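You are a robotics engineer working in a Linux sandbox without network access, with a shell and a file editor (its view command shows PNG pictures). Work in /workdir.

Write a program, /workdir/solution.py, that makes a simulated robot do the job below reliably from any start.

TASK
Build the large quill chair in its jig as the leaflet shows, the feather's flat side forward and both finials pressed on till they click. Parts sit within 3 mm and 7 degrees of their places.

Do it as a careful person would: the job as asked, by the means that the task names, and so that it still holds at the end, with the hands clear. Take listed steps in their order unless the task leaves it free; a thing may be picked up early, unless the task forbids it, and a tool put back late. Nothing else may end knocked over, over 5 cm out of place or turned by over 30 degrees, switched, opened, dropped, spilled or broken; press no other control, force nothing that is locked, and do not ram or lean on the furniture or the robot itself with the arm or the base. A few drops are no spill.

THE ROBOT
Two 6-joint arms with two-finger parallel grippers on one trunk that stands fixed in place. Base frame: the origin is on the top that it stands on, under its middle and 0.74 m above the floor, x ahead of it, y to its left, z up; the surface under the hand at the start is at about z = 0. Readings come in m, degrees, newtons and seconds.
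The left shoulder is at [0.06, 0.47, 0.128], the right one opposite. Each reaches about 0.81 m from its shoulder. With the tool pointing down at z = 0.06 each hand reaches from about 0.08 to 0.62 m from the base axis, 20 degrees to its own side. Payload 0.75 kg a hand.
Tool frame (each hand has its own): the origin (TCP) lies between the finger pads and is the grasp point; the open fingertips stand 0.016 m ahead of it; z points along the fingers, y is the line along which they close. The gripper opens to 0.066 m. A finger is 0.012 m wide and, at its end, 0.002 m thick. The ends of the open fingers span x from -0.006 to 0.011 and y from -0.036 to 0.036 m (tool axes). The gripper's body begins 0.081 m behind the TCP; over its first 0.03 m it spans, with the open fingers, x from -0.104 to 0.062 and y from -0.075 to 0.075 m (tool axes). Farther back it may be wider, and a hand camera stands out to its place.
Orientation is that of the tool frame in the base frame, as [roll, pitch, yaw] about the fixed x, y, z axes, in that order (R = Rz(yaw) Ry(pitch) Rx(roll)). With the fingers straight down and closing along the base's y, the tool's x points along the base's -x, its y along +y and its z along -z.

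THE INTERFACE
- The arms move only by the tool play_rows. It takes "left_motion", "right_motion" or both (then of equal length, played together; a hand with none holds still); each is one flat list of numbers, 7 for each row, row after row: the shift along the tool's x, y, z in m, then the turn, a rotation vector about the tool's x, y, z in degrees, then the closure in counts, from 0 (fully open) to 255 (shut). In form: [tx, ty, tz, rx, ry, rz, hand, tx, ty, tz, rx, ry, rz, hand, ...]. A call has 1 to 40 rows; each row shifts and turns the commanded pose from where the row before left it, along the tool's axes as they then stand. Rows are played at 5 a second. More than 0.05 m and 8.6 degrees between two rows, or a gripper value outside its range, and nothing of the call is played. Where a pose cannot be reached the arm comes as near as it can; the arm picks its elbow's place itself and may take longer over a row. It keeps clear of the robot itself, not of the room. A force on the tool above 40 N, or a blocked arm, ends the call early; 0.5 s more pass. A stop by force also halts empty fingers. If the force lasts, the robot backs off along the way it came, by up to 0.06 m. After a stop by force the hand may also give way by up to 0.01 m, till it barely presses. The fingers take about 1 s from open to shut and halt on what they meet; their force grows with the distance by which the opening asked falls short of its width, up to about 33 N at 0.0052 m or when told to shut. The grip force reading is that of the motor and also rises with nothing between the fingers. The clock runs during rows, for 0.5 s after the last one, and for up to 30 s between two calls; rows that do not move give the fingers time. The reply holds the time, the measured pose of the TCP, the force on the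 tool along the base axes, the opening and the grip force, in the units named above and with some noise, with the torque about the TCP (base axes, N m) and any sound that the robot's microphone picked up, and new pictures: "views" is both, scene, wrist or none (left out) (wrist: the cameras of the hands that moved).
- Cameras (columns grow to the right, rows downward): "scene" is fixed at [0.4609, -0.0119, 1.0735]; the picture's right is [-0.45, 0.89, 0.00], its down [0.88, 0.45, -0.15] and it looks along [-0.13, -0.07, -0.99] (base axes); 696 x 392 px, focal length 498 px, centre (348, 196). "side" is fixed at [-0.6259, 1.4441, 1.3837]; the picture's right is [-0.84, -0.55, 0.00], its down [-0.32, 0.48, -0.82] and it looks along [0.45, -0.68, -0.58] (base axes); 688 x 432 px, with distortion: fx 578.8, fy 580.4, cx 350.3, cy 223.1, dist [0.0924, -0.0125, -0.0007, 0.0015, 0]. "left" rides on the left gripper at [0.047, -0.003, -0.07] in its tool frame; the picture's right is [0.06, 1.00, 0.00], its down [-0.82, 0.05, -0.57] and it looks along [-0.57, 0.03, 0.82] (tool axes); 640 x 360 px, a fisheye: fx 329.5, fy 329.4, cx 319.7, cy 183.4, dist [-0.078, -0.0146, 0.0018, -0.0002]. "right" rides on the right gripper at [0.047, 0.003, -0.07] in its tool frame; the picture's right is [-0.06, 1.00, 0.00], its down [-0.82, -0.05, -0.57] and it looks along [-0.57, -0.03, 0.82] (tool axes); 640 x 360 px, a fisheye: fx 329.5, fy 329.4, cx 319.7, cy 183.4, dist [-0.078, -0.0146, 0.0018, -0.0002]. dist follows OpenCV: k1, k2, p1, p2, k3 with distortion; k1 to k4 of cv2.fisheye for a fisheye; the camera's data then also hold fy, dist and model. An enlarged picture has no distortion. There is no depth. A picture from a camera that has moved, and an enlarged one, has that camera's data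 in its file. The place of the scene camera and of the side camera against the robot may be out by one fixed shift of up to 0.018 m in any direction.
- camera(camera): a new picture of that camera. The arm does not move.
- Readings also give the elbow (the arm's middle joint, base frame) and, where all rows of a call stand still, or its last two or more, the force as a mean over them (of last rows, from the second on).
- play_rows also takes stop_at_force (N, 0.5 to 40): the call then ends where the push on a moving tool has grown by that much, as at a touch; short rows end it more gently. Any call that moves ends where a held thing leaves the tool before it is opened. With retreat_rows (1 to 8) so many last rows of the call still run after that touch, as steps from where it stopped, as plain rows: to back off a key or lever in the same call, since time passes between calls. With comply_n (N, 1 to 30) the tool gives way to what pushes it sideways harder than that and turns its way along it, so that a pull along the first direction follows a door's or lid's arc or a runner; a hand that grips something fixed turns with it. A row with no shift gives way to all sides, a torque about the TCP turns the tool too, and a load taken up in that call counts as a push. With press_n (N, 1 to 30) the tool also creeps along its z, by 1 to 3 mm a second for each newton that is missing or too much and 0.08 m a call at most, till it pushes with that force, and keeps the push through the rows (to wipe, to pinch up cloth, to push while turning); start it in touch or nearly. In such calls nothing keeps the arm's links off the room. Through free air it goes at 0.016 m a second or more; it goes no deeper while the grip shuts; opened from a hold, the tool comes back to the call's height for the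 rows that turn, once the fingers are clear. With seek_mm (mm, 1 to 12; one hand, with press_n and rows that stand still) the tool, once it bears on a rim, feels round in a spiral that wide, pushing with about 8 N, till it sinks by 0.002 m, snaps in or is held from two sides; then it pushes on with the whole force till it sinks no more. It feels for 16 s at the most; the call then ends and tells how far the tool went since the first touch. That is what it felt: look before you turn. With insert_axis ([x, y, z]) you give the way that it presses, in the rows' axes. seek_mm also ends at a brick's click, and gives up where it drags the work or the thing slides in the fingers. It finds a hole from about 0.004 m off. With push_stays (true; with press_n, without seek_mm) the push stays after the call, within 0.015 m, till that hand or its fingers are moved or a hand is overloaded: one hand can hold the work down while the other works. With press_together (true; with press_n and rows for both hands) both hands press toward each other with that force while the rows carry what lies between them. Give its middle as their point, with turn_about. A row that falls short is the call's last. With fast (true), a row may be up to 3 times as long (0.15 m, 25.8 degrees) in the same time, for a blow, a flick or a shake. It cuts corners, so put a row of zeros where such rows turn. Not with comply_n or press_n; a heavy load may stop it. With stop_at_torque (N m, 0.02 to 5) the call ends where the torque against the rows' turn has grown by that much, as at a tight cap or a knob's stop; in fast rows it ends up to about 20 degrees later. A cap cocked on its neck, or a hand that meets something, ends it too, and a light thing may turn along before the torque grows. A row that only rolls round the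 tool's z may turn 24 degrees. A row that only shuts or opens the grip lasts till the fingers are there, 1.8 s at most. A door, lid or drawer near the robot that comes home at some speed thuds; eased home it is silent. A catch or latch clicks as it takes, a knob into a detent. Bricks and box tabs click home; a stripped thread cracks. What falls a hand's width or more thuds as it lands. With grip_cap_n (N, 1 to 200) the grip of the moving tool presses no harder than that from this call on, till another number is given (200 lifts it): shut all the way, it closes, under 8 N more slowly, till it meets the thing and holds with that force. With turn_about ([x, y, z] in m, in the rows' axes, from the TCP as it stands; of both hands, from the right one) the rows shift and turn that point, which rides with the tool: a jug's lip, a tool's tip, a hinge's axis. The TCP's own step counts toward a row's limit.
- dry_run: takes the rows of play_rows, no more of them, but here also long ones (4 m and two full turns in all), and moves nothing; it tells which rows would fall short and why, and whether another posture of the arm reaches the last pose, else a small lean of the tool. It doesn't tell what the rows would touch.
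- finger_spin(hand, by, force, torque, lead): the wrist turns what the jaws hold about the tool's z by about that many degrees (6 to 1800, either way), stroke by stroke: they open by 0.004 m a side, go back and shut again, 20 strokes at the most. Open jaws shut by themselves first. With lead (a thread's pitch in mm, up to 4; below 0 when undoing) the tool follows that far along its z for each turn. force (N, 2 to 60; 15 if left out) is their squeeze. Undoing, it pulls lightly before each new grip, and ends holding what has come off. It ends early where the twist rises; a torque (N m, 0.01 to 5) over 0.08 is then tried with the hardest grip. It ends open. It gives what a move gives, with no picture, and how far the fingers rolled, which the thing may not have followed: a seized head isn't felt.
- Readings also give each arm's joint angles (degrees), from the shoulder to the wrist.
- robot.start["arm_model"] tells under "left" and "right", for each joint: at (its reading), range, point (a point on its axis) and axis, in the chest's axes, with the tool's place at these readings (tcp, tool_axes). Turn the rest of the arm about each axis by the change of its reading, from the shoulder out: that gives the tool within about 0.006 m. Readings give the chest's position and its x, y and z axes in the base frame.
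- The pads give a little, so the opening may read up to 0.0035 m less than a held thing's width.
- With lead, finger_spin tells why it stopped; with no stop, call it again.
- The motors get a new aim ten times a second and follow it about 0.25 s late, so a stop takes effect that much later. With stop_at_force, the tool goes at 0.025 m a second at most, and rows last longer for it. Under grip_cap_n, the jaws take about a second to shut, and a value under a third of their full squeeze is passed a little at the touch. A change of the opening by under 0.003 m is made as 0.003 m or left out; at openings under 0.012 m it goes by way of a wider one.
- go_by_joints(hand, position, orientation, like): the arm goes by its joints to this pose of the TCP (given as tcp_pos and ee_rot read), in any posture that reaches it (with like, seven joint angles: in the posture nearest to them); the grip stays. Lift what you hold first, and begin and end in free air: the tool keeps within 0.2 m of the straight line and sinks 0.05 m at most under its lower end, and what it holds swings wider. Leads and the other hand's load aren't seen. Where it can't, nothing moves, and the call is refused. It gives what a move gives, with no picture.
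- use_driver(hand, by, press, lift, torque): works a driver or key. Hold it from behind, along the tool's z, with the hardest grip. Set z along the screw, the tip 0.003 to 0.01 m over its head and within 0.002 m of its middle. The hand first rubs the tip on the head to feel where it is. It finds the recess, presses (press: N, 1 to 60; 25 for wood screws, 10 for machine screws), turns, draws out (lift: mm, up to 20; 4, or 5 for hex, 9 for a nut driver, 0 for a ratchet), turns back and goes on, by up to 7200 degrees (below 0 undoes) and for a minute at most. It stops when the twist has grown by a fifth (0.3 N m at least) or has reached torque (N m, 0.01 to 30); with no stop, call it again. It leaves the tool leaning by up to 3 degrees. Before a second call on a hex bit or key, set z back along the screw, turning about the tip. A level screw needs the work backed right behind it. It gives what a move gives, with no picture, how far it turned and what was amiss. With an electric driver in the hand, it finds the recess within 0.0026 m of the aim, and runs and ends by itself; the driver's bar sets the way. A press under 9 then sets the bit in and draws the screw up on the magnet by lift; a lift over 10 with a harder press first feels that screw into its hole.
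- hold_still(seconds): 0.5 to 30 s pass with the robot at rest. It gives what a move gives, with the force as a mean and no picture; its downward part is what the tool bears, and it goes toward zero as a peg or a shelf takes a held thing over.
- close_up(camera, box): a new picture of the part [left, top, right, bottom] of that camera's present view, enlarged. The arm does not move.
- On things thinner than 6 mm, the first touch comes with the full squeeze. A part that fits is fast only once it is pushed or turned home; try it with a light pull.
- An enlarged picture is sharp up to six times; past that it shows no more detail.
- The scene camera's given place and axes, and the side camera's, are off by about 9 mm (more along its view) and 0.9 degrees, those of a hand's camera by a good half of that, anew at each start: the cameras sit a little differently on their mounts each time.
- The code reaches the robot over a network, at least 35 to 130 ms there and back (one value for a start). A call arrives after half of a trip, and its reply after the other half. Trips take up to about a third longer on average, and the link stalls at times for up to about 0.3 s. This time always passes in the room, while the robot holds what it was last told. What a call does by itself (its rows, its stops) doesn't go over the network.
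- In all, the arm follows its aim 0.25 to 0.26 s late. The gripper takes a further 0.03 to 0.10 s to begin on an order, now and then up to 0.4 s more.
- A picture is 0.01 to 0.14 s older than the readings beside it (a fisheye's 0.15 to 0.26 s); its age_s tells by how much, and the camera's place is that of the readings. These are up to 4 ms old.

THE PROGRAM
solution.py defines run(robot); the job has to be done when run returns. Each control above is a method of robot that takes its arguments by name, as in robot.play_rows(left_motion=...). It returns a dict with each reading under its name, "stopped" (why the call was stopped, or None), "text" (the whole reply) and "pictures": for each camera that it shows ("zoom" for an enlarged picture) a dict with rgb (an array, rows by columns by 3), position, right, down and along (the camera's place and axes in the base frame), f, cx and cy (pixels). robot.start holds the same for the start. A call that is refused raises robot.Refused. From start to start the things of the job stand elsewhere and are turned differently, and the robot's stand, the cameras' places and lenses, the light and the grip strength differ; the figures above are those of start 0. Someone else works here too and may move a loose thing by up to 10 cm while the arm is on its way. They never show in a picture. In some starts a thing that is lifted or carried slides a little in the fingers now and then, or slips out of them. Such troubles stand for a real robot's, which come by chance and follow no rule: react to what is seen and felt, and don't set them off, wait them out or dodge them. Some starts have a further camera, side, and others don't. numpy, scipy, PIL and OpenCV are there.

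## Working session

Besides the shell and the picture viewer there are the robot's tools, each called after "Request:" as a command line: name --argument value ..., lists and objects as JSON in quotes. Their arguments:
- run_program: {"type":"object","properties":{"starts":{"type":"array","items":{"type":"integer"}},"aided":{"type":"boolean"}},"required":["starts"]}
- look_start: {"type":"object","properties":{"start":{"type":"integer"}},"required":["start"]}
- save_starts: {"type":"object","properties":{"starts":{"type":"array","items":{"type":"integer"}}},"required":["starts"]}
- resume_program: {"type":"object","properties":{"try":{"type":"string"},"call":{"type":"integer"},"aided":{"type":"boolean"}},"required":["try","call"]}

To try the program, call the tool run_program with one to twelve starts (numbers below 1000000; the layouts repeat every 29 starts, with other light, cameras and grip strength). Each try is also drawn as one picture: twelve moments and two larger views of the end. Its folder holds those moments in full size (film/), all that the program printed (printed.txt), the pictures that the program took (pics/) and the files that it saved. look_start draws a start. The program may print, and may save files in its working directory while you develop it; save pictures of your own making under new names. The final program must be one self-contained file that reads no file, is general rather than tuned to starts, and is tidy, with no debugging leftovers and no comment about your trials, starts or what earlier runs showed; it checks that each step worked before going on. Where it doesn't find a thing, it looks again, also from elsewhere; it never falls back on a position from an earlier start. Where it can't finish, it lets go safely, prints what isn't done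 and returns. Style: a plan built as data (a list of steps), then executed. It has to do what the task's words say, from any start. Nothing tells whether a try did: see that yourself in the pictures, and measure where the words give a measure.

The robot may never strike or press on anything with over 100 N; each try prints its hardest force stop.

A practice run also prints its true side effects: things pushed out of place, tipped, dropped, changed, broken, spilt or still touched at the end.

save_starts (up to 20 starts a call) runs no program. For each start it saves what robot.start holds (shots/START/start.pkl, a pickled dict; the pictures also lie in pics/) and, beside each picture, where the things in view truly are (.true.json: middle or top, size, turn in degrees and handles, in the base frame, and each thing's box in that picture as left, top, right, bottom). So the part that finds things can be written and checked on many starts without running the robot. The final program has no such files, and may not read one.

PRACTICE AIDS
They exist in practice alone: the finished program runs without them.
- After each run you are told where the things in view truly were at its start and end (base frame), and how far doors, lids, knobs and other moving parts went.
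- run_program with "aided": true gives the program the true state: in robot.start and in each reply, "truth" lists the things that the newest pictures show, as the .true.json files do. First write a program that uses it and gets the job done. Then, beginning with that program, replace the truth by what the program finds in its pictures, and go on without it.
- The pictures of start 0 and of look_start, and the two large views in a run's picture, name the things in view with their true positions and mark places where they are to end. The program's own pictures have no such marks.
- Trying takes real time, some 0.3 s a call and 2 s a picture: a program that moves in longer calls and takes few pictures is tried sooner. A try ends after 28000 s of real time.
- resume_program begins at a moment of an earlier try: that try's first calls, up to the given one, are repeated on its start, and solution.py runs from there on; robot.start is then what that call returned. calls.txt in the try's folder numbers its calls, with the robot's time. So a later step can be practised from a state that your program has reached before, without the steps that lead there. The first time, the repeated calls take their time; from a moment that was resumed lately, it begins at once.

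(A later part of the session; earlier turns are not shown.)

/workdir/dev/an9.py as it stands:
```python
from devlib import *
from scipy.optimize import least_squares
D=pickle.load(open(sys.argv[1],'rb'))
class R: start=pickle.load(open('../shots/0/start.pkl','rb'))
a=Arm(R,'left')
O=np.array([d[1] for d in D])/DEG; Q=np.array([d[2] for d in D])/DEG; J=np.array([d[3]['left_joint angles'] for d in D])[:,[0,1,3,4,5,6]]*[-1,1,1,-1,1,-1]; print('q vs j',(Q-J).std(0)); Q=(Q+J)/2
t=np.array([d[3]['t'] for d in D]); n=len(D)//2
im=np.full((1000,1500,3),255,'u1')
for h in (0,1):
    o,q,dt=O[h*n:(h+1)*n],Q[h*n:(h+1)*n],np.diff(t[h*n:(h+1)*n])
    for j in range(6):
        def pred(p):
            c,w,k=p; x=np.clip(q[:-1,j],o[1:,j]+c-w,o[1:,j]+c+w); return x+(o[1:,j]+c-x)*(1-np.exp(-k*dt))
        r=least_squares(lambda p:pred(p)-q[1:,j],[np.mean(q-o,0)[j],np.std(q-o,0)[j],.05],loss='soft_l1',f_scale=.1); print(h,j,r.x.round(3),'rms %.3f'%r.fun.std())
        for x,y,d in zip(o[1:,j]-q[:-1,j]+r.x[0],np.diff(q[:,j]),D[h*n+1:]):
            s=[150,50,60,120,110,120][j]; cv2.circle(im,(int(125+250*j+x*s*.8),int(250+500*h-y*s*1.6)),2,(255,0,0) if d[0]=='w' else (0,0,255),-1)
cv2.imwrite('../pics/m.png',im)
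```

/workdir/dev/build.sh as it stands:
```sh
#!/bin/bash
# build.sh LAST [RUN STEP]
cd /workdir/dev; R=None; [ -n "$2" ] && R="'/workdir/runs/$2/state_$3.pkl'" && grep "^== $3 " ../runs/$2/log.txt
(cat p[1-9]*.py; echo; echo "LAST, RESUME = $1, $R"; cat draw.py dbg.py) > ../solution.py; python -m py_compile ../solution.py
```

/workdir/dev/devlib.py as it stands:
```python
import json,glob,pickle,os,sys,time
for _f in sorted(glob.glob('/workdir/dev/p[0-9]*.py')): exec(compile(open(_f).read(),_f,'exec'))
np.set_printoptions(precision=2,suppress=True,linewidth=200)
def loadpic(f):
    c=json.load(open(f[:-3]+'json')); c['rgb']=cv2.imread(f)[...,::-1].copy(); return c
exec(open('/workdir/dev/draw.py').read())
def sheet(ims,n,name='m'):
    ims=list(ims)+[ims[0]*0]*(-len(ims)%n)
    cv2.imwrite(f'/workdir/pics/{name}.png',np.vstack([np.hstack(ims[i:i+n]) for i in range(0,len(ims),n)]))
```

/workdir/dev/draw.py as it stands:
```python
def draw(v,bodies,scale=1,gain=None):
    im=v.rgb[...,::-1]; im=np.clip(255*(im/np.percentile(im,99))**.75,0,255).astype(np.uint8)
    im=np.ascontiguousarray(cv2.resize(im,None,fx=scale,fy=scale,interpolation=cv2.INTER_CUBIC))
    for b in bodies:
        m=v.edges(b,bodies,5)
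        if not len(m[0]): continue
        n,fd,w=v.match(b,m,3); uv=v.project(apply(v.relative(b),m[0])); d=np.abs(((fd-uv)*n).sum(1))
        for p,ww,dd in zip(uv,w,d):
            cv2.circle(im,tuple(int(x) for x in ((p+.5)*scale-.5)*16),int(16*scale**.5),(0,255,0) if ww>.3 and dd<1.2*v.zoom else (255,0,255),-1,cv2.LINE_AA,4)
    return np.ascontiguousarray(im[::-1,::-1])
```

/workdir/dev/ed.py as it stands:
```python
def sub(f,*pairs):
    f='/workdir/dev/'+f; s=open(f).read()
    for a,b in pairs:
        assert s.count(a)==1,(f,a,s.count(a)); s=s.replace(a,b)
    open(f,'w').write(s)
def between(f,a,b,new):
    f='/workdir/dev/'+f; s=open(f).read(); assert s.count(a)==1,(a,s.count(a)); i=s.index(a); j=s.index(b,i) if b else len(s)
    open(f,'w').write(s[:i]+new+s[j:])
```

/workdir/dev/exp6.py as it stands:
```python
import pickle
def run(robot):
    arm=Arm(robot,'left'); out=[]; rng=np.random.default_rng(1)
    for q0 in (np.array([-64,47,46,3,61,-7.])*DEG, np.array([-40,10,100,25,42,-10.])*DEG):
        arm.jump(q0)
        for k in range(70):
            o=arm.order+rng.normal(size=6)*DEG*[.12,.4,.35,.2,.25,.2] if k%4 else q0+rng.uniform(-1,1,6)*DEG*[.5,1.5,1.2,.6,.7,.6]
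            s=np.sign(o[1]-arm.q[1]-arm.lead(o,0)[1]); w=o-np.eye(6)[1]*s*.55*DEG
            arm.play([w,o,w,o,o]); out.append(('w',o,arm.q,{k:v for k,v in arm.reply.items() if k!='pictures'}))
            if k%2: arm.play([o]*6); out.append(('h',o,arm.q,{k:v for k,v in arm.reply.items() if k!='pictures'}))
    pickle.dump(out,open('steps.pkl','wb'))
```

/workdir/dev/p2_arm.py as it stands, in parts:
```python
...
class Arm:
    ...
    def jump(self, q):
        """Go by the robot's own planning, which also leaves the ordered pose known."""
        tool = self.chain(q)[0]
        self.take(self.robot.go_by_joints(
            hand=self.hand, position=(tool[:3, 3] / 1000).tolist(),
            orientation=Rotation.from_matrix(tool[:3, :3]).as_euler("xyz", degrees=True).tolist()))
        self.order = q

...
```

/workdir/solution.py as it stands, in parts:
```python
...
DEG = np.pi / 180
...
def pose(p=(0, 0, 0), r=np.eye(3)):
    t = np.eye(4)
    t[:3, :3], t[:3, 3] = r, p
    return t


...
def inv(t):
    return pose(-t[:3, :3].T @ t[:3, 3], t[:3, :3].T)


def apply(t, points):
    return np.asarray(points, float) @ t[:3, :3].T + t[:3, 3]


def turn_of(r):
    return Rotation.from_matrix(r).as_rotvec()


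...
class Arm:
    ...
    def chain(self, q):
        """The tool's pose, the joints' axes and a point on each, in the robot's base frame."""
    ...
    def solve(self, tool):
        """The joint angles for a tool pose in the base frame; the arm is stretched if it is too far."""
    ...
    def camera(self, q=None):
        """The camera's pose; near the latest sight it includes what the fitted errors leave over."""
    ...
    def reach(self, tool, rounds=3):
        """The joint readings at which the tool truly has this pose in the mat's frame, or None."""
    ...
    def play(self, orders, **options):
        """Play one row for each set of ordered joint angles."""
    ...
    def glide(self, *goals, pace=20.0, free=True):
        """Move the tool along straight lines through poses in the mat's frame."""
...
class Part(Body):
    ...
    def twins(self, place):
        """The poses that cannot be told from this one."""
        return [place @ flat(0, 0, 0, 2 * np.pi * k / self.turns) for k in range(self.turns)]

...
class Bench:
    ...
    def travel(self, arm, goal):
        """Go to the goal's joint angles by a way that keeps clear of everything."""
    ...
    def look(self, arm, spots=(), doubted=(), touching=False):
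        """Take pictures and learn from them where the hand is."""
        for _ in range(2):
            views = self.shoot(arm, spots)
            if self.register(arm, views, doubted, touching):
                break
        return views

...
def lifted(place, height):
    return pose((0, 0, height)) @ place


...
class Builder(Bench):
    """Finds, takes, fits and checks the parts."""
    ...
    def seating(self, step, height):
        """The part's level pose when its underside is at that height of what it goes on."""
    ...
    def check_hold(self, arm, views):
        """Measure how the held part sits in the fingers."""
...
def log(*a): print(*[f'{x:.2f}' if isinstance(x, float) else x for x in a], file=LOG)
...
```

```bash
cd /workdir/dev; cat > exp7.py <<'E'
def shake(self, shift, point, turn, amp, rate=0.7):
    tool, axes, pivots = self.chain(self.q)
    r = self.tool()[:3, :3] @ tool[:3, :3].T
    moves = np.hstack([np.cross(axes, apply(tool, point) - pivots) @ r.T, axes @ r.T])
    side, down = np.linalg.solve(moves.T, np.array([np.r_[shift[:2], 0, turn], np.r_[0, 0, shift[2], 0, 0, 0]]).T).T
    n = 4 + int(abs(shift[2]) / rate); total = side + down
    heavy = np.array([0, 1, 1, 0, 0, 0]); heading = heavy * np.clip(total / (.1 * DEG), -1, 1)
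    lead = self.lead(self.q, heading); orders = []
    for k in range(n + 3):
        q = self.q + side * min(1, (k + 1) / 3) + down * min(1, (k + 1) / n)
        a = min(1, (n + 2 - k) / 4); ph = k * np.pi / 2
        orders.append(q + lead + a * np.array([amp[0] * np.sin(ph), 0, 0, amp[1] * np.sin(ph), amp[2] * np.cos(ph), 0]) * DEG)
    goal = self.q + total; self.play(orders + [orders[-1]])
    return (self.q - goal) / DEG
def fit_in(self, step, part, grasp):
    arm = grasp.arm
    def tool_at(height, above=0.0):
        return lifted(part.twins(self.seating(step, height))[grasp.twin], above) @ inv(arm.eye @ part.pose)
    def spots():
        return [(self.seating(step, step.mouth)[:3, 3], 18 + np.abs(step.own).max())]
    def miss(cam=None):
        return ((arm.camera() if cam is None else cam) @ part.pose)[:3, 3] - self.seating(step, step.mouth)[:3, 3]
    self.travel(arm, arm.reach(tool_at(step.mouth, 20)))
    self.check_hold(arm, self.look(arm, spots()))
    for trial in range(16):
        amp = [(0,0,0),(.3,.5,.6),(.3,.7,1.0),(0,0,.8)][trial % 4]
        arm.glide(tool_at(step.mouth, 17), tool_at(step.mouth, 11), pace=8, free=False)
        self.check_hold(arm, self.look(arm, spots()))
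        foot = (arm.eye @ part.pose)[:3, 3]; m0 = miss(); turn = turn_of(tool_at(step.mouth)[:3, :3] @ arm.tool()[:3, :3].T)
        e = shake(arm, -m0 + (0, 0, 5), foot, turn, amp); m1 = miss()
        e2 = shake(arm, -m1 + (0, 0, -9), foot, 0 * turn, amp); m2 = miss()
        views = self.look(arm, spots(), touching=True); self.check_hold(arm, views)
        log('TEST', amp, m0, m1, e.round(2).tolist(), m2, 'true', miss(views[0].pose), 'Fz', arm.reply['left_wrist_force'][2], self.jig.pose[:2, 3])
    raise SystemExit
Builder.fit_in = fit_in
E
./build.sh 3 025_start1 0; cat exp7.py >> ../solution.py
```

```text
== 0 rear right leg call 37 t 84 cpu 56
```

Request:
resume_program --try "025_start1" --call 37

```text
start 1: the program ran to its end; ended at 353 s after 127 calls; force stops 0; side effects: qc leg0 is still touched; picture: runs/026_start1/film.png
truly, at the start (base frame, m): swan quill leg middle [0.455, 0.17, 0.054], turned -90.0 degrees; swan quill leg middle [0.455, 0.122, 0.054], turned -90.0 degrees; swan quill leg middle [0.455, 0.074, 0.054], turned -90.0 degrees; swan quill leg middle [0.455, 0.026, 0.054], turned -90.0 degrees; quill stretcher frame middle [0.35, 0.035, 0.023], turned -90.0 degrees; maple seat frame middle [0.28, 0.208, 0.021], turned -110.0 degrees; long quill post middle [0.465, -0.286, 0.08], turned -90.0 degrees; long quill post middle [0.465, -0.398, 0.08], turned -90.0 degrees; maple back rail middle [0.38, -0.3, 0.023], turned -90.0 degrees; feather splat middle [0.465, -0.339, 0.055], turned -90.0 degrees; arched crest rail middle [0.508, -0.279, 0.02], turned 96.0 degrees; drop-in seat pad middle [0.313, -0.437, 0.019], turned -131.0 degrees; brass finial middle [0.373, -0.528, 0.017], turned 74.0 degrees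; brass finial middle [0.43, -0.447, 0.017], turned -21.0 degrees; weighted chair jig middle [0.325, -0.13, 0.023], turned -90.0 degrees; chair job board middle [0.36, -0.13, 0.014], turned -90.0 degrees
truly, at the end (base frame, m): swan quill leg middle [0.357, -0.173, 0.08], turned -17.0 degrees; swan quill leg middle [0.455, 0.122, 0.054], turned -90.0 degrees; swan quill leg middle [0.455, 0.074, 0.054], turned -90.0 degrees; swan quill leg middle [0.455, 0.026, 0.054], turned -90.0 degrees; quill stretcher frame middle [0.35, 0.035, 0.023], turned -90.0 degrees; maple seat frame middle [0.279, 0.208, 0.021], turned -110.0 degrees; long quill post middle [0.465, -0.286, 0.08], turned -90.0 degrees; long quill post middle [0.465, -0.398, 0.08], turned -90.0 degrees; maple back rail middle [0.38, -0.3, 0.023], turned -90.0 degrees; feather splat middle [0.465, -0.339, 0.055], turned -90.0 degrees; arched crest rail middle [0.508, -0.279, 0.02], turned 96.0 degrees; drop-in seat pad middle [0.313, -0.437, 0.019], turned -131.0 degrees; brass finial middle [0.372, -0.527, 0.017], turned 134.0 degrees; brass finial middle [0.43, -0.447, 0.017], turned -21.0 degrees; weighted chair jig middle [0.326, -0.133, 0.023], turned -91.0 degrees; chair job board middle [0.36, -0.13, 0.014], turned -90.0 degrees
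```

```bash
cd /workdir; grep -E "TEST|Trou|Err|choose" runs/026*/log.txt | sed -E 's/ +/ /g'
```

```text
 choose left [ 0. 0. 49.] head -135 lean 45 q [-23. 42. 68. -41. 90. 119.] -> head -60 lean 45 q [-68. 49. 53. 11. 34. -15.] short 0.00 0s
TEST (0, 0, 0) [-0.8 1.7 8.6] [-1.9 0.3 5.7] [-0.08, -0.06, -0.19, -0.26, 0.54, 0.23] [ -1.4 1.2 -10.4] true [ -0.8 1.6 -10.5] Fz 3.50 [-34.9 -0.2]
TEST (0.3, 0.5, 0.6) [0.3 1.1 6.7] [ 0.5 -3.7 8.8] [-0.01, 0.4, -1.27, -0.37, 0.36, 0.14] [-0.5 -0.7 -0.3] true [ 0.2 -1.1 -0.4] Fz 2.80 [-34.9 -0.2]
TEST (0.3, 0.7, 1.0) [-0.8 -0.3 10.4] [-1.9 1. 1.6] [0.01, 0.25, -0.17, -0.56, 0.56, 0.19] [ -1.1 0.3 -11.9] true [ -0.4 0.6 -12.3] Fz 1.90 [-34.8 -0.4]
TEST (0, 0, 0.8) [-0.8 -0.5 9.7] [ 0.9 -2.8 7.4] [-0.02, 0.49, -1.25, 0.04, 0.51, -0.38] [-0.2 -2. -0.9] true [ 0.7 -2.2 -0.7] Fz 1.30 [-34.5 -0.9]
TEST (0, 0, 0) [-0.6 0.7 7.6] [-0.8 1.2 3.9] [-0.01, 0.03, -0.06, 0.05, 0.47, -0.42] [-0.7 0.5 -9.3] true [-0.2 0.3 -9.2] Fz 5.30 [-34.3 -1.3]
TEST (0.3, 0.5, 0.6) [-1. -0.4 8.8] [-0.9 1.9 -1.3] [-0.03, 0.38, 0.13, 0.23, 0.27, -0.45] [ 0.7 -6.1 0.6] true [ 1.3 -6.7 0.5] Fz 5.60 [-34.1 -1.5]
TEST (0.3, 0.7, 1.0) [-2.1 -0. 3.8] [-1.4 0.8 2.2] [-0.12, 0.32, -0.36, 0.18, 0.68, -0.37] [ -0.9 0.1 -12.4] true [ -0.4 0.9 -13.2] Fz 0.20 [-34. -1.8]
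TEST (0, 0, 0.8) [-1.2 -0.5 4.5] [-0. -2.5 8.1] [-0.12, 0.46, -1.43, 0.08, 0.89, -0.28] [-0.5 -3.1 0.4] true [ 0.4 -3.9 0.4] Fz 3.70 [-33.8 -2.3]
TEST (0, 0, 0) [-2.1 -0.2 8.7] [-1. 0. 7.8] [-0.02, -0.07, -0.48, -0.23, 0.73, 0.03] [ 0.1 -1.5 -1.3] true [-0.2 -0.2 -1.1] Fz 9.10 [-33.7 -2.5]
TEST (0.3, 0.5, 0.6) [-1.4 0.7 7.4] [-0.5 3. 3.7] [0.05, -0.11, 0.1, 0.05, 0.73, -0.18] [ 0.2 -6.3 0.7] true [ 1.1 -6.9 0.5] Fz 6.10 [-33.6 -2.6]
TEST (0.3, 0.7, 1.0) [-2.1 2. 5. ] [-1. 0.9 3.2] [-0.13, 0.3, -0.56, 0.34, 0.99, -0.5] [ -1.4 1.2 -11.5] true [ -0.3 0.1 -11.6] Fz 2.40 [-33.6 -2.8]
TEST (0, 0, 0.8) [-0.8 1.1 10.5] [-2.3 -0.4 2.9] [-0.13, 0.35, -0.51, -0.24, 0.65, -0.04] [ -1.4 1.6 -11.5] true [ -0.4 0.8 -11.7] Fz 1.10 [-33.5 -3. ]
TEST (0, 0, 0) [-1.1 -1.7 9.8] [ 1. -2.8 10.7] [0.08, 0.24, -1.37, -0.6, 0.73, 0.43] [-0.4 -1.2 -0.7] true [ 0.1 -0.4 -0.8] Fz 7.10 [-33.4 -3.1]
TEST (0.3, 0.5, 0.6) [-0.4 0.9 9.9] [-2.2 1.5 -1.1] [0.02, 0.42, -0.06, -0.71, 0.51, 0.52] [ 1.9 -5.1 0.7] true [ 2.6 -5.6 0.6] Fz 6.10 [-33.4 -3.2]
TEST (0.3, 0.7, 1.0) [-0.6 0.4 8.1] [-0.4 1.8 5.5] [0.01, 0.1, -0.67, 0.0, 1.36, -0.34] [ -0.9 0.4 -10.3] true [ -0.3 0.6 -10.6] Fz 2.30 [-33.3 -3.4]
TEST (0, 0, 0.8) [0. 1.4 8.5] [-1.7 2.1 -0.7] [0.02, 0.65, -0.79, -0.69, 1.48, 0.77] [ 1.9 -6.5 0.8] true [ 2.9 -7.3 0.7] Fz 4.40 [-33.4 -3.2]
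```

```bash
cd /workdir/dev; sed -e 's/arm.play(\[w,o,w,o,o\])/arm.jump(o)/' -e 's/range(70)/range(56)/' exp6.py > exp8.py; echo "    print(arm.jump(o),arm.reply['text'][-600:],[round(b[3]['t']-a[3]['t'],1) for a,b in zip(out,out[1:])][:12])" >> exp8.py; cat p1_geom.py p2_arm.py exp8.py > ../solution.py
```

```text
(no output)
```

Request:
run_program --starts '[0]'

```text
start 0: the program ran to its end; ended at 200 s after 171 calls; force stops 0; side effects: none; picture: runs/027_start0/film.png
truly, at the start (base frame, m): swan quill leg middle [0.455, 0.22, 0.054], turned -90.0 degrees; swan quill leg middle [0.455, 0.172, 0.054], turned -90.0 degrees; swan quill leg middle [0.455, 0.124, 0.054], turned -90.0 degrees; swan quill leg middle [0.455, 0.076, 0.054], turned -90.0 degrees; quill stretcher frame middle [0.35, 0.085, 0.023], turned -90.0 degrees; maple seat frame middle [0.339, 0.265, 0.022], turned -117.0 degrees; long quill post middle [0.465, -0.236, 0.08], turned -90.0 degrees; long quill post middle [0.465, -0.348, 0.08], turned -90.0 degrees; maple back rail middle [0.38, -0.25, 0.023], turned -90.0 degrees; feather splat middle [0.465, -0.289, 0.055], turned -90.0 degrees; arched crest rail middle [0.33, -0.25, 0.028], turned -90.0 degrees; drop-in seat pad middle [0.46, -0.448, 0.019], turned 165.0 degrees; brass finial middle [0.341, -0.378, 0.017], turned -106.0 degrees; brass finial middle [0.332, -0.466, 0.017], turned 129.0 degrees; weighted chair jig middle [0.325, -0.08, 0.023], turned -90.0 degrees; chair job board middle [0.36, -0.08, 0.014], turned -90.0 degrees
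truly, at the end (base frame, m): swan quill leg middle [0.455, 0.22, 0.054], turned -90.0 degrees; swan quill leg middle [0.455, 0.172, 0.054], turned -90.0 degrees; swan quill leg middle [0.455, 0.124, 0.054], turned -90.0 degrees; swan quill leg middle [0.455, 0.076, 0.054], turned -90.0 degrees; quill stretcher frame middle [0.35, 0.085, 0.023], turned -90.0 degrees; maple seat frame middle [0.339, 0.265, 0.022], turned -117.0 degrees; long quill post middle [0.465, -0.236, 0.08], turned -90.0 degrees; long quill post middle [0.465, -0.348, 0.08], turned -90.0 degrees; maple back rail middle [0.38, -0.25, 0.023], turned -90.0 degrees; feather splat middle [0.465, -0.289, 0.055], turned -90.0 degrees; arched crest rail middle [0.33, -0.25, 0.028], turned -90.0 degrees; drop-in seat pad middle [0.46, -0.448, 0.019], turned 165.0 degrees; brass finial middle [0.341, -0.378, 0.017], turned -106.0 degrees; brass finial middle [0.332, -0.466, 0.017], turned 129.0 degrees; chair leaflet middle [0.638, -0.002, 0.133], turned -91.0 degrees; weighted chair jig middle [0.325, -0.08, 0.023], turned -90.0 degrees
None 
left_wrist_force: [-6.7, 7.0, -1.2]
left_moment: [-0.25, -0.14, -0.06]
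left_width: 0.0659
left_grip_force: 0.0
left_joint angles: [39.8, 11.4, 0.0, 99.2, -24.8, 42.1, 9.8]
left_elbow: [0.1502, 0.3948, 0.4101]
right_tcp_pos: [0.3388, -0.2443, 0.2293]
right_ee_rot: [-179.5, -0.6, -179.7]
right_wrist_force: [0.1, 1.2, 0.0]
right_moment: [0.01, 0.0, 0.01]
right_width: 0.0659
right_grip_force: 0.1
right_joint angles: [39.0, 0.3, 0.0, 89.4, 0.0, 91.1, 38.7]
right_elbow: [0.1078, -0.4308, 0.4281]
chest position: [-0.0001, 0.0002, 0.128]
chest axes: [[1.0, 0.0, 0.0], [0.0, 1.0, 0.0], [0.0, 0.0, 1.0]] [0.8, 1.8, 0.8, 0.8, 1.9, 0.8, 0.8, 1.9, 0.8, 0.8, 1.8, 0.9]
```

```bash
cd /workdir/dev; python an9.py ../runs/027*/steps.pkl
```

```text
q vs j [0.04 0.05 0.08 0.05 0.07 0.06]
0 0 [-0.    0.15  0.  ] rms 0.034
0 1 [1.42 1.02 0.02] rms 0.056
0 2 [0.57 0.25 0.17] rms 0.152
0 3 [-0.11  0.24 -0.02] rms 0.095
0 4 [0.06 0.22 0.12] rms 0.180
0 5 [ 0.05  0.2  -0.01] rms 0.105
1 0 [0.01 0.2  0.06] rms 0.045
1 1 [0.98 0.82 0.05] rms 0.044
1 2 [0.48 0.43 0.1 ] rms 0.091
1 3 [-0.11  0.96  1.06] rms 0.155
1 4 [ 0.05  0.17 -0.12] rms 0.170
1 5 [ 0.07  0.08 -0.19] rms 0.197
```

```bash
cd /workdir/dev; python - <<'E'
from ed import *
sub('p2_arm.py',('''            orientation=Rotation.from_matrix(tool[:3, :3]).as_euler("xyz", degrees=True).tolist()))''','''            orientation=Rotation.from_matrix(tool[:3, :3]).as_euler("xyz", degrees=True).tolist(),
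            like=np.insert(q * (-1, 1, 1, -1, 1, -1) / DEG, 2, 0).tolist()))'''))
E
cat p1_geom.py p2_arm.py exp8.py > ../solution.py
```

```text
(no output)
```

Request:
run_program --starts '[0]'

```text
start 0: the program ran to its end; ended at 200 s after 171 calls; force stops 0; side effects: none; picture: runs/028_start0/film.png
truly, at the start (base frame, m): swan quill leg middle [0.455, 0.22, 0.054], turned -90.0 degrees; swan quill leg middle [0.455, 0.172, 0.054], turned -90.0 degrees; swan quill leg middle [0.455, 0.124, 0.054], turned -90.0 degrees; swan quill leg middle [0.455, 0.076, 0.054], turned -90.0 degrees; quill stretcher frame middle [0.35, 0.085, 0.023], turned -90.0 degrees; maple seat frame middle [0.339, 0.265, 0.022], turned -117.0 degrees; long quill post middle [0.465, -0.236, 0.08], turned -90.0 degrees; long quill post middle [0.465, -0.348, 0.08], turned -90.0 degrees; maple back rail middle [0.38, -0.25, 0.023], turned -90.0 degrees; feather splat middle [0.465, -0.289, 0.055], turned -90.0 degrees; arched crest rail middle [0.33, -0.25, 0.028], turned -90.0 degrees; drop-in seat pad middle [0.46, -0.448, 0.019], turned 165.0 degrees; brass finial middle [0.341, -0.378, 0.017], turned -106.0 degrees; brass finial middle [0.332, -0.466, 0.017], turned 129.0 degrees; weighted chair jig middle [0.325, -0.08, 0.023], turned -90.0 degrees; chair job board middle [0.36, -0.08, 0.014], turned -90.0 degrees
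truly, at the end (base frame, m): swan quill leg middle [0.455, 0.22, 0.054], turned -90.0 degrees; swan quill leg middle [0.455, 0.172, 0.054], turned -90.0 degrees; swan quill leg middle [0.455, 0.124, 0.054], turned -90.0 degrees; swan quill leg middle [0.455, 0.076, 0.054], turned -90.0 degrees; quill stretcher frame middle [0.35, 0.085, 0.023], turned -90.0 degrees; maple seat frame middle [0.339, 0.265, 0.022], turned -117.0 degrees; long quill post middle [0.465, -0.236, 0.08], turned -90.0 degrees; long quill post middle [0.465, -0.348, 0.08], turned -90.0 degrees; maple back rail middle [0.38, -0.25, 0.023], turned -90.0 degrees; feather splat middle [0.465, -0.289, 0.055], turned -90.0 degrees; arched crest rail middle [0.33, -0.25, 0.028], turned -90.0 degrees; drop-in seat pad middle [0.46, -0.448, 0.019], turned 165.0 degrees; brass finial middle [0.341, -0.378, 0.017], turned -106.0 degrees; brass finial middle [0.332, -0.466, 0.017], turned 129.0 degrees; chair leaflet middle [0.638, -0.002, 0.133], turned -91.0 degrees; weighted chair jig middle [0.325, -0.08, 0.023], turned -90.0 degrees
None  130.1]
left_wrist_force: [-4.6, 3.1, 1.8]
left_moment: [0.19, 0.13, 0.09]
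left_width: 0.0659
left_grip_force: 0.1
left_joint angles: [39.8, 11.2, 0.0, 99.3, -24.7, 42.0, 9.5]
left_elbow: [0.15, 0.395, 0.4111]
right_tcp_pos: [0.3388, -0.2443, 0.2293]
right_ee_rot: [-179.5, -0.6, -179.7]
right_wrist_force: [0.5, -0.6, 1.0]
right_moment: [0.02, 0.01, 0.01]
right_width: 0.0659
right_grip_force: 0.0
right_joint angles: [39.0, 0.3, 0.0, 89.4, 0.0, 91.1, 38.7]
right_elbow: [0.108, -0.4309, 0.428]
chest position: [-0.0001, 0.0002, 0.128]
chest axes: [[1.0, 0.0, 0.0], [0.0, 1.0, 0.0], [0.0, 0.0, 1.0]] [0.9, 1.8, 0.8, 0.8, 1.9, 0.8, 0.8, 1.9, 0.8, 0.8, 1.8, 0.9]
```

```bash
cd /workdir/dev; python an9.py ../runs/028*/steps.pkl
```

```text
q vs j [0.04 0.05 0.08 0.06 0.07 0.07]
0 0 [-0.02  0.19  0.05] rms 0.031
0 1 [1.48 1.08 0.03] rms 0.069
0 2 [ 0.39  0.37 -0.01] rms 0.180
0 3 [-0.05  0.19  0.01] rms 0.104
0 4 [ 0.13  0.12 -0.32] rms 0.176
0 5 [ 0.07  0.11 -0.11] rms 0.109
1 0 [0.01 0.22 0.07] rms 0.046
1 1 [0.93 0.76 0.04] rms 0.050
1 2 [0.52 0.52 0.13] rms 0.090
1 3 [-0.06  0.36  0.05] rms 0.183
1 4 [0.07 0.21 0.04] rms 0.133
1 5 [-0.03  0.27 -0.04] rms 0.205
```

```bash
cd /workdir/dev && ls -la && wc -l p*.py && cat build.sh && cat p1_geom.py
```

```text
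total 2856
drwxr-xr-x 2 agent agent    4096 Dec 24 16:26 .
drwxr-xr-x 8 agent agent    4096 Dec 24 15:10 ..
-rw-r--r-- 1 agent agent    1320 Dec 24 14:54 alb.py
-rw-r--r-- 1 agent agent     943 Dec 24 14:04 an1.py
-rw-r--r-- 1 agent agent     649 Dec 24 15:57 an10.py
-rw-r--r-- 1 agent agent    1521 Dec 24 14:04 an2.py
-rw-r--r-- 1 agent agent     368 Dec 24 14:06 an3.py
-rw-r--r-- 1 agent agent     484 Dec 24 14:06 an4.py
-rw-r--r-- 1 agent agent     581 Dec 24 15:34 an5.py
-rw-r--r-- 1 agent agent    1322 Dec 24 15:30 an6.py
-rw-r--r-- 1 agent agent    1683 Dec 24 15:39 an7.py
-rw-r--r-- 1 agent agent    1277 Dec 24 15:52 an8.py
-rw-r--r-- 1 agent agent    1110 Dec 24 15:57 an9.py
-rw-r--r-- 1 agent agent   37433 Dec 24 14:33 ba1.pkl
-rw-r--r-- 1 agent agent    1696 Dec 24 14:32 ba1.py
-rw-r--r-- 1 agent agent   40620 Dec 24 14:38 ba2.pkl
-rw-r--r-- 1 agent agent    4091 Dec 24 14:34 ba2.py
-rw-r--r-- 1 agent agent   40557 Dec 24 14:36 ba2a.pkl
-rw-r--r-- 1 agent agent     470 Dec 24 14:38 ba3.py
-rw-r--r-- 1 agent agent     242 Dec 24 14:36 ba_over.py
-rwxr-xr-x 1 agent agent     279 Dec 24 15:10 build.sh
-rw-r--r-- 1 agent agent 2518148 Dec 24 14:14 cal1.pkl
-rw-r--r-- 1 agent agent    1678 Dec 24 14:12 cal1.py
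-rw-r--r-- 1 agent agent    2096 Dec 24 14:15 cal2.py
-rw-r--r-- 1 agent agent    1449 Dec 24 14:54 col.py
-rw-r--r-- 1 agent agent    4612 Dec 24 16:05 dbg.py
-rw-r--r-- 1 agent agent    1033 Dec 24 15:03 det.py
-rw-r--r-- 1 agent agent    1050 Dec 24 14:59 det2.py
-rw-r--r-- 1 agent agent     494 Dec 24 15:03 det3.py
-rw-r--r-- 1 agent agent     519 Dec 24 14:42 devlib.py
-rw-r--r-- 1 agent agent     659 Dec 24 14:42 draw.py
-rw-r--r-- 1 agent agent     361 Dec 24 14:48 ed.py
-rw-r--r-- 1 agent agent    1462 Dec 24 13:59 exp1.py
-rw-r--r-- 1 agent agent     767 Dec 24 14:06 exp1b.py
-rw-r--r-- 1 agent agent    2876 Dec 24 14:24 exp2.py
-rw-r--r-- 1 agent agent     974 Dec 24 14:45 exp3.py
-rw-r--r-- 1 agent agent     682 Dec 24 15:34 exp4.py
-rw-r--r-- 1 agent agent     822 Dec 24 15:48 exp5.py
-rw-r--r-- 1 agent agent     719 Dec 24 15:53 exp6.py
-rw-r--r-- 1 agent agent    2266 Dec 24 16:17 exp7.py
-rw-r--r-- 1 agent agent     821 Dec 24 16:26 exp8.py
-rw-r--r-- 1 agent agent     316 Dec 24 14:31 fing1.pkl
-rw-r--r-- 1 agent agent    2586 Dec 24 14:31 fing1.py
-rw-r--r-- 1 agent agent    1158 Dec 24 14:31 fing2.py
-rw-r--r-- 1 agent agent    2041 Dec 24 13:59 kin0.py
-rw-r--r-- 1 agent agent    4921 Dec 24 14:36 models0.py
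-rw-r--r-- 1 agent agent    8156 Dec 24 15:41 p1_geom.py
-rw-r--r-- 1 agent agent   15030 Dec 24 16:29 p2_arm.py
-rw-r--r-- 1 agent agent   14254 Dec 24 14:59 p3_see.py
-rw-r--r-- 1 agent agent    7345 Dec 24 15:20 p4_parts.py
-rw-r--r-- 1 agent agent   20812 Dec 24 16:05 p5_bench.py
-rw-r--r-- 1 agent agent   13720 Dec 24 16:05 p6_job.py
-rw-r--r-- 1 agent agent    1391 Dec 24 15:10 p7_plan.py
-rw-r--r-- 1 agent agent    1046 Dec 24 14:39 top.py
-rw-r--r-- 1 agent agent     557 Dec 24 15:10 vs.py
  215 p1_geom.py
  270 p2_arm.py
  287 p3_see.py
  144 p4_parts.py
  389 p5_bench.py
  278 p6_job.py
   26 p7_plan.py
 1609 total
#!/bin/bash
# build.sh LAST [RUN STEP]
cd /workdir/dev; R=None; [ -n "$2" ] && R="'/workdir/runs/$2/state_$3.pkl'" && grep "^== $3 " ../runs/$2/log.txt
(cat p[1-9]*.py; echo; echo "LAST, RESUME = $1, $R"; cat draw.py dbg.py) > ../solution.py; python -m py_compile ../solution.py
import collections
import functools
import itertools

import cv2
import numpy as np
from scipy.spatial.transform import Rotation

DEG = np.pi / 180
X, Y, Z = np.eye(3)
RANDOM = np.random.default_rng(0)


# ---------------------------------------------------------------- poses (millimetres, radians)

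def rot(axis, angle):
    x, y, z = axis
    k = np.array([[0, -z, y], [z, 0, -x], [-y, x, 0]])
    return np.eye(3) + np.sin(angle) * k + (1 - np.cos(angle)) * k @ k


def pose(p=(0, 0, 0), r=np.eye(3)):
    t = np.eye(4)
    t[:3, :3], t[:3, 3] = r, p
    return t


def flat(x, y, z, yaw=0.0):
    return pose((x, y, z), rot(Z, yaw))


def inv(t):
    return pose(-t[:3, :3].T @ t[:3, 3], t[:3, :3].T)


def apply(t, points):
    return np.asarray(points, float) @ t[:3, :3].T + t[:3, 3]


def turn_of(r):
    return Rotation.from_matrix(r).as_rotvec()


def from_twist(v):
    return pose(v[:3], Rotation.from_rotvec(v[3:]).as_matrix())


def to_twist(t):
    return np.r_[t[:3, 3], turn_of(t[:3, :3])]


def carry(t):
    """The matrix that turns a small move, given in the frame that t places, into one in the outer frame."""
    r = t[:3, :3]
    return np.block([[r, np.cross(t[:3, 3], r.T).T], [np.zeros((3, 3)), r]])


def camera_of(picture):
    u, _, vt = np.linalg.svd(np.array([picture[k] for k in ("right", "down", "along")], float).T)
    return pose(1000 * np.array(picture["position"]), u @ vt)


def unit(v):
    v = np.asarray(v, float)
    return v / np.maximum(np.linalg.norm(v, axis=-1, keepdims=True), 1e-9)


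def norm(v):
    return float(np.linalg.norm(v))


def yaw_of(t):
    return np.arctan2(t[1, 0], t[0, 0])


def lean_of(t):
    return np.arccos(np.clip(t[2, 2], -1, 1))


def wrap(angle, period=2 * np.pi):
    return (angle + period / 2) % period - period / 2


def spread(shift, turn):
    """A diagonal covariance of a pose from deviations in mm and degrees."""
    return np.diag(np.r_[np.ones(3) * shift, np.ones(3) * turn * DEG] ** 2)


# ---------------------------------------------------------------- shapes

class Shape:
    """The edges by which a thing is seen and the solids by which it hides or blocks others."""

    SKIN = 0.25

    def __init__(self, step=0.6):
        self.step = step
        self.samples = np.zeros((0, 13))
        self.boxes, self.rods, self.balls = [], [], []

    def _add(self, points, tangents, ridge=0, mouth=(0, 0, 0, 0, 0, 0)):
        extra = np.tile(np.r_[ridge, mouth], (len(points), 1))
        self.samples = np.vstack([self.samples, np.hstack([points, tangents, extra])])

    def line(self, a, b, ridge=0):
        a, b = np.array(a, float), np.array(b, float)
        n = max(2, int(norm(b - a) / self.step + 0.37))
        s = (np.arange(n)[:, None] + 0.5) / n
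        self._add(a + s * (b - a), np.tile((b - a) / n, (n, 1)), ridge)

    def circle(self, centre, radius, **more):
        n = int(2 * np.pi * radius / self.step + 0.37)
        a = np.arange(n) * 2 * np.pi / n
        out = np.c_[np.cos(a), np.sin(a), 0 * a]
        self._add(np.array(centre) + radius * out, np.cross(Z, out) * 2 * np.pi * radius / n, **more)

    def hole(self, x, y, z, rim, bore, side=1):
        """A countersunk hole in a face at height z that looks up (side 1) or down (side -1)."""
        self.circle((x, y, z), rim)
        self.circle((x, y, z - side * (rim - bore)), bore, mouth=(x, y, z, rim, side, 0))

    def frame(self, lo, hi):
        ends = np.array([lo, hi], float)
        for k in range(3):
            for i in (0, 1):
                for j in (0, 1):
                    a = np.zeros(3)
                    a[(k + 1) % 3], a[(k + 2) % 3] = ends[i, (k + 1) % 3], ends[j, (k + 2) % 3]
                    self.line(a + np.eye(3)[k] * lo[k], a + np.eye(3)[k] * hi[k])

    def box(self, lo, hi, edges=True):
        self.boxes.append(np.array([lo, hi], float))
        if edges:
            self.frame(lo, hi)

    def rod(self, a, b, radius, edges=True):
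        self.rods.append((np.array(a, float), np.array(b, float), radius, edges))

    def drum(self, z0, z1, radius, rims=(0, 1), at=(0, 0)):
        self.rod((*at, z0), (*at, z1), radius)
        for k in rims:
            self.circle((*at, (z0, z1)[k]), radius)

    def outline(self, eye):
        """Edge points, their spacing vectors, line widths, and where their sight lines begin."""
        s = self.samples
        p, start, ok = s[:, :3], s[:, :3].copy(), np.ones(len(s), bool)
        sunk = s[:, 10] > 0
        if sunk.any():
            m, ray = s[sunk], eye - p[sunk]
            k = (m[:, 9] - m[:, 2]) / (ray[:, 2] + 1e-9)
            start[sunk] = m[:, :3] + ray * k[:, None]
            ok[sunk] = (k > 0) & (np.linalg.norm(start[sunk] - m[:, 7:10], axis=1) < m[:, 10] - 0.2)
        parts = [(p, s[:, 3:6])]
        for a, b, radius, edges in self.rods:
            if edges:
                axis = unit(b - a)
                to = eye - a - axis * ((eye - a) @ axis)
                c = min(radius / max(norm(to), 1e-6), 1.0)
                n = max(2, int(norm(b - a) / self.step + 0.37))
                along = a + (np.arange(n)[:, None] + 0.5) / n * (b - a)
                for side in (1, -1):
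                    out = unit(to) * c + side * np.sqrt(1 - c * c) * np.cross(axis, unit(to))
                    parts.append((along + radius * out, np.tile((b - a) / n, (n, 1))))
        for centre, radius in self.balls:
            to = unit(eye - centre)
            c = min(radius / norm(eye - centre), 1.0)
            u = unit(np.cross(to, (0.3, 0.5, 0.81)))
            a = np.arange(72)[:, None] * 5 * DEG
            out = np.cos(a) * u + np.sin(a) * np.cross(to, u)
            parts.append((centre + radius * (to * c + np.sqrt(1 - c * c) * out),
                          np.cross(to, out) * radius * 5 * DEG))
        p, t = np.vstack([q[0] for q in parts]), np.vstack([q[1] for q in parts])
        more = len(p) - len(s)
        return (p, t, np.r_[s[:, 6], np.zeros(more)], np.vstack([start, p[len(s):]]),
                np.r_[ok, np.ones(more, bool)])

    def hides(self, points, eye, skin=SKIN):
        """Which of the sight lines from the points to the eye pass through a solid."""
        d = eye - points
        hit = np.zeros(len(points), bool)
        for lo, hi in self.boxes:
            t0, t1 = (lo + skin - points) / (d + 1e-12), (hi - skin - points) / (d + 1e-12)
            hit |= np.maximum(np.minimum(t0, t1).max(1), 0) < np.minimum(np.maximum(t0, t1).min(1), 1)
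        for a, b, radius, _ in self.rods:
            axis = unit(b - a)
            h, dh = (points - a) @ axis, d @ axis + 1e-12
            o, e = points - a - h[:, None] * axis, d - dh[:, None] * axis
            ee, oe = (e * e).sum(1) + 1e-12, (o * e).sum(1)
            root = np.sqrt(np.maximum(oe * oe - ee * ((o * o).sum(1) - (radius - skin) ** 2), 0))
            t0, t1 = (skin - h) / dh, (norm(b - a) - skin - h) / dh
            hit |= (np.maximum(np.maximum((-oe - root) / ee, np.minimum(t0, t1)), 0)
                    < np.minimum(np.minimum((-oe + root) / ee, np.maximum(t0, t1)), 1))
        for centre, radius in self.balls:
            k = np.clip(((centre - points) * d).sum(1) / (d * d).sum(1), 0, 1)
            hit |= np.linalg.norm(points + k[:, None] * d - centre, axis=1) < radius - skin
        return hit

    def gap(self, points):
        """The distance of each point from the nearest solid, negative inside."""
        best = np.full(len(points), 1e3)
        for lo, hi in self.boxes:
            q = np.abs(points - (lo + hi) / 2) - (hi - lo) / 2
            best = np.minimum(best, np.linalg.norm(np.maximum(q, 0), axis=1) + np.minimum(q.max(1), 0))
        for a, b, radius, _ in self.rods:
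            axis = unit(b - a)
            o = points - (a + b) / 2
            h = o @ axis
            q = np.c_[np.linalg.norm(o - h[:, None] * axis, axis=1) - radius, np.abs(h) - norm(b - a) / 2]
            best = np.minimum(best, np.linalg.norm(np.maximum(q, 0), axis=1) + np.minimum(q.max(1), 0))
        for centre, radius in self.balls:
            best = np.minimum(best, np.linalg.norm(points - centre, axis=1) - radius)
        return best
```

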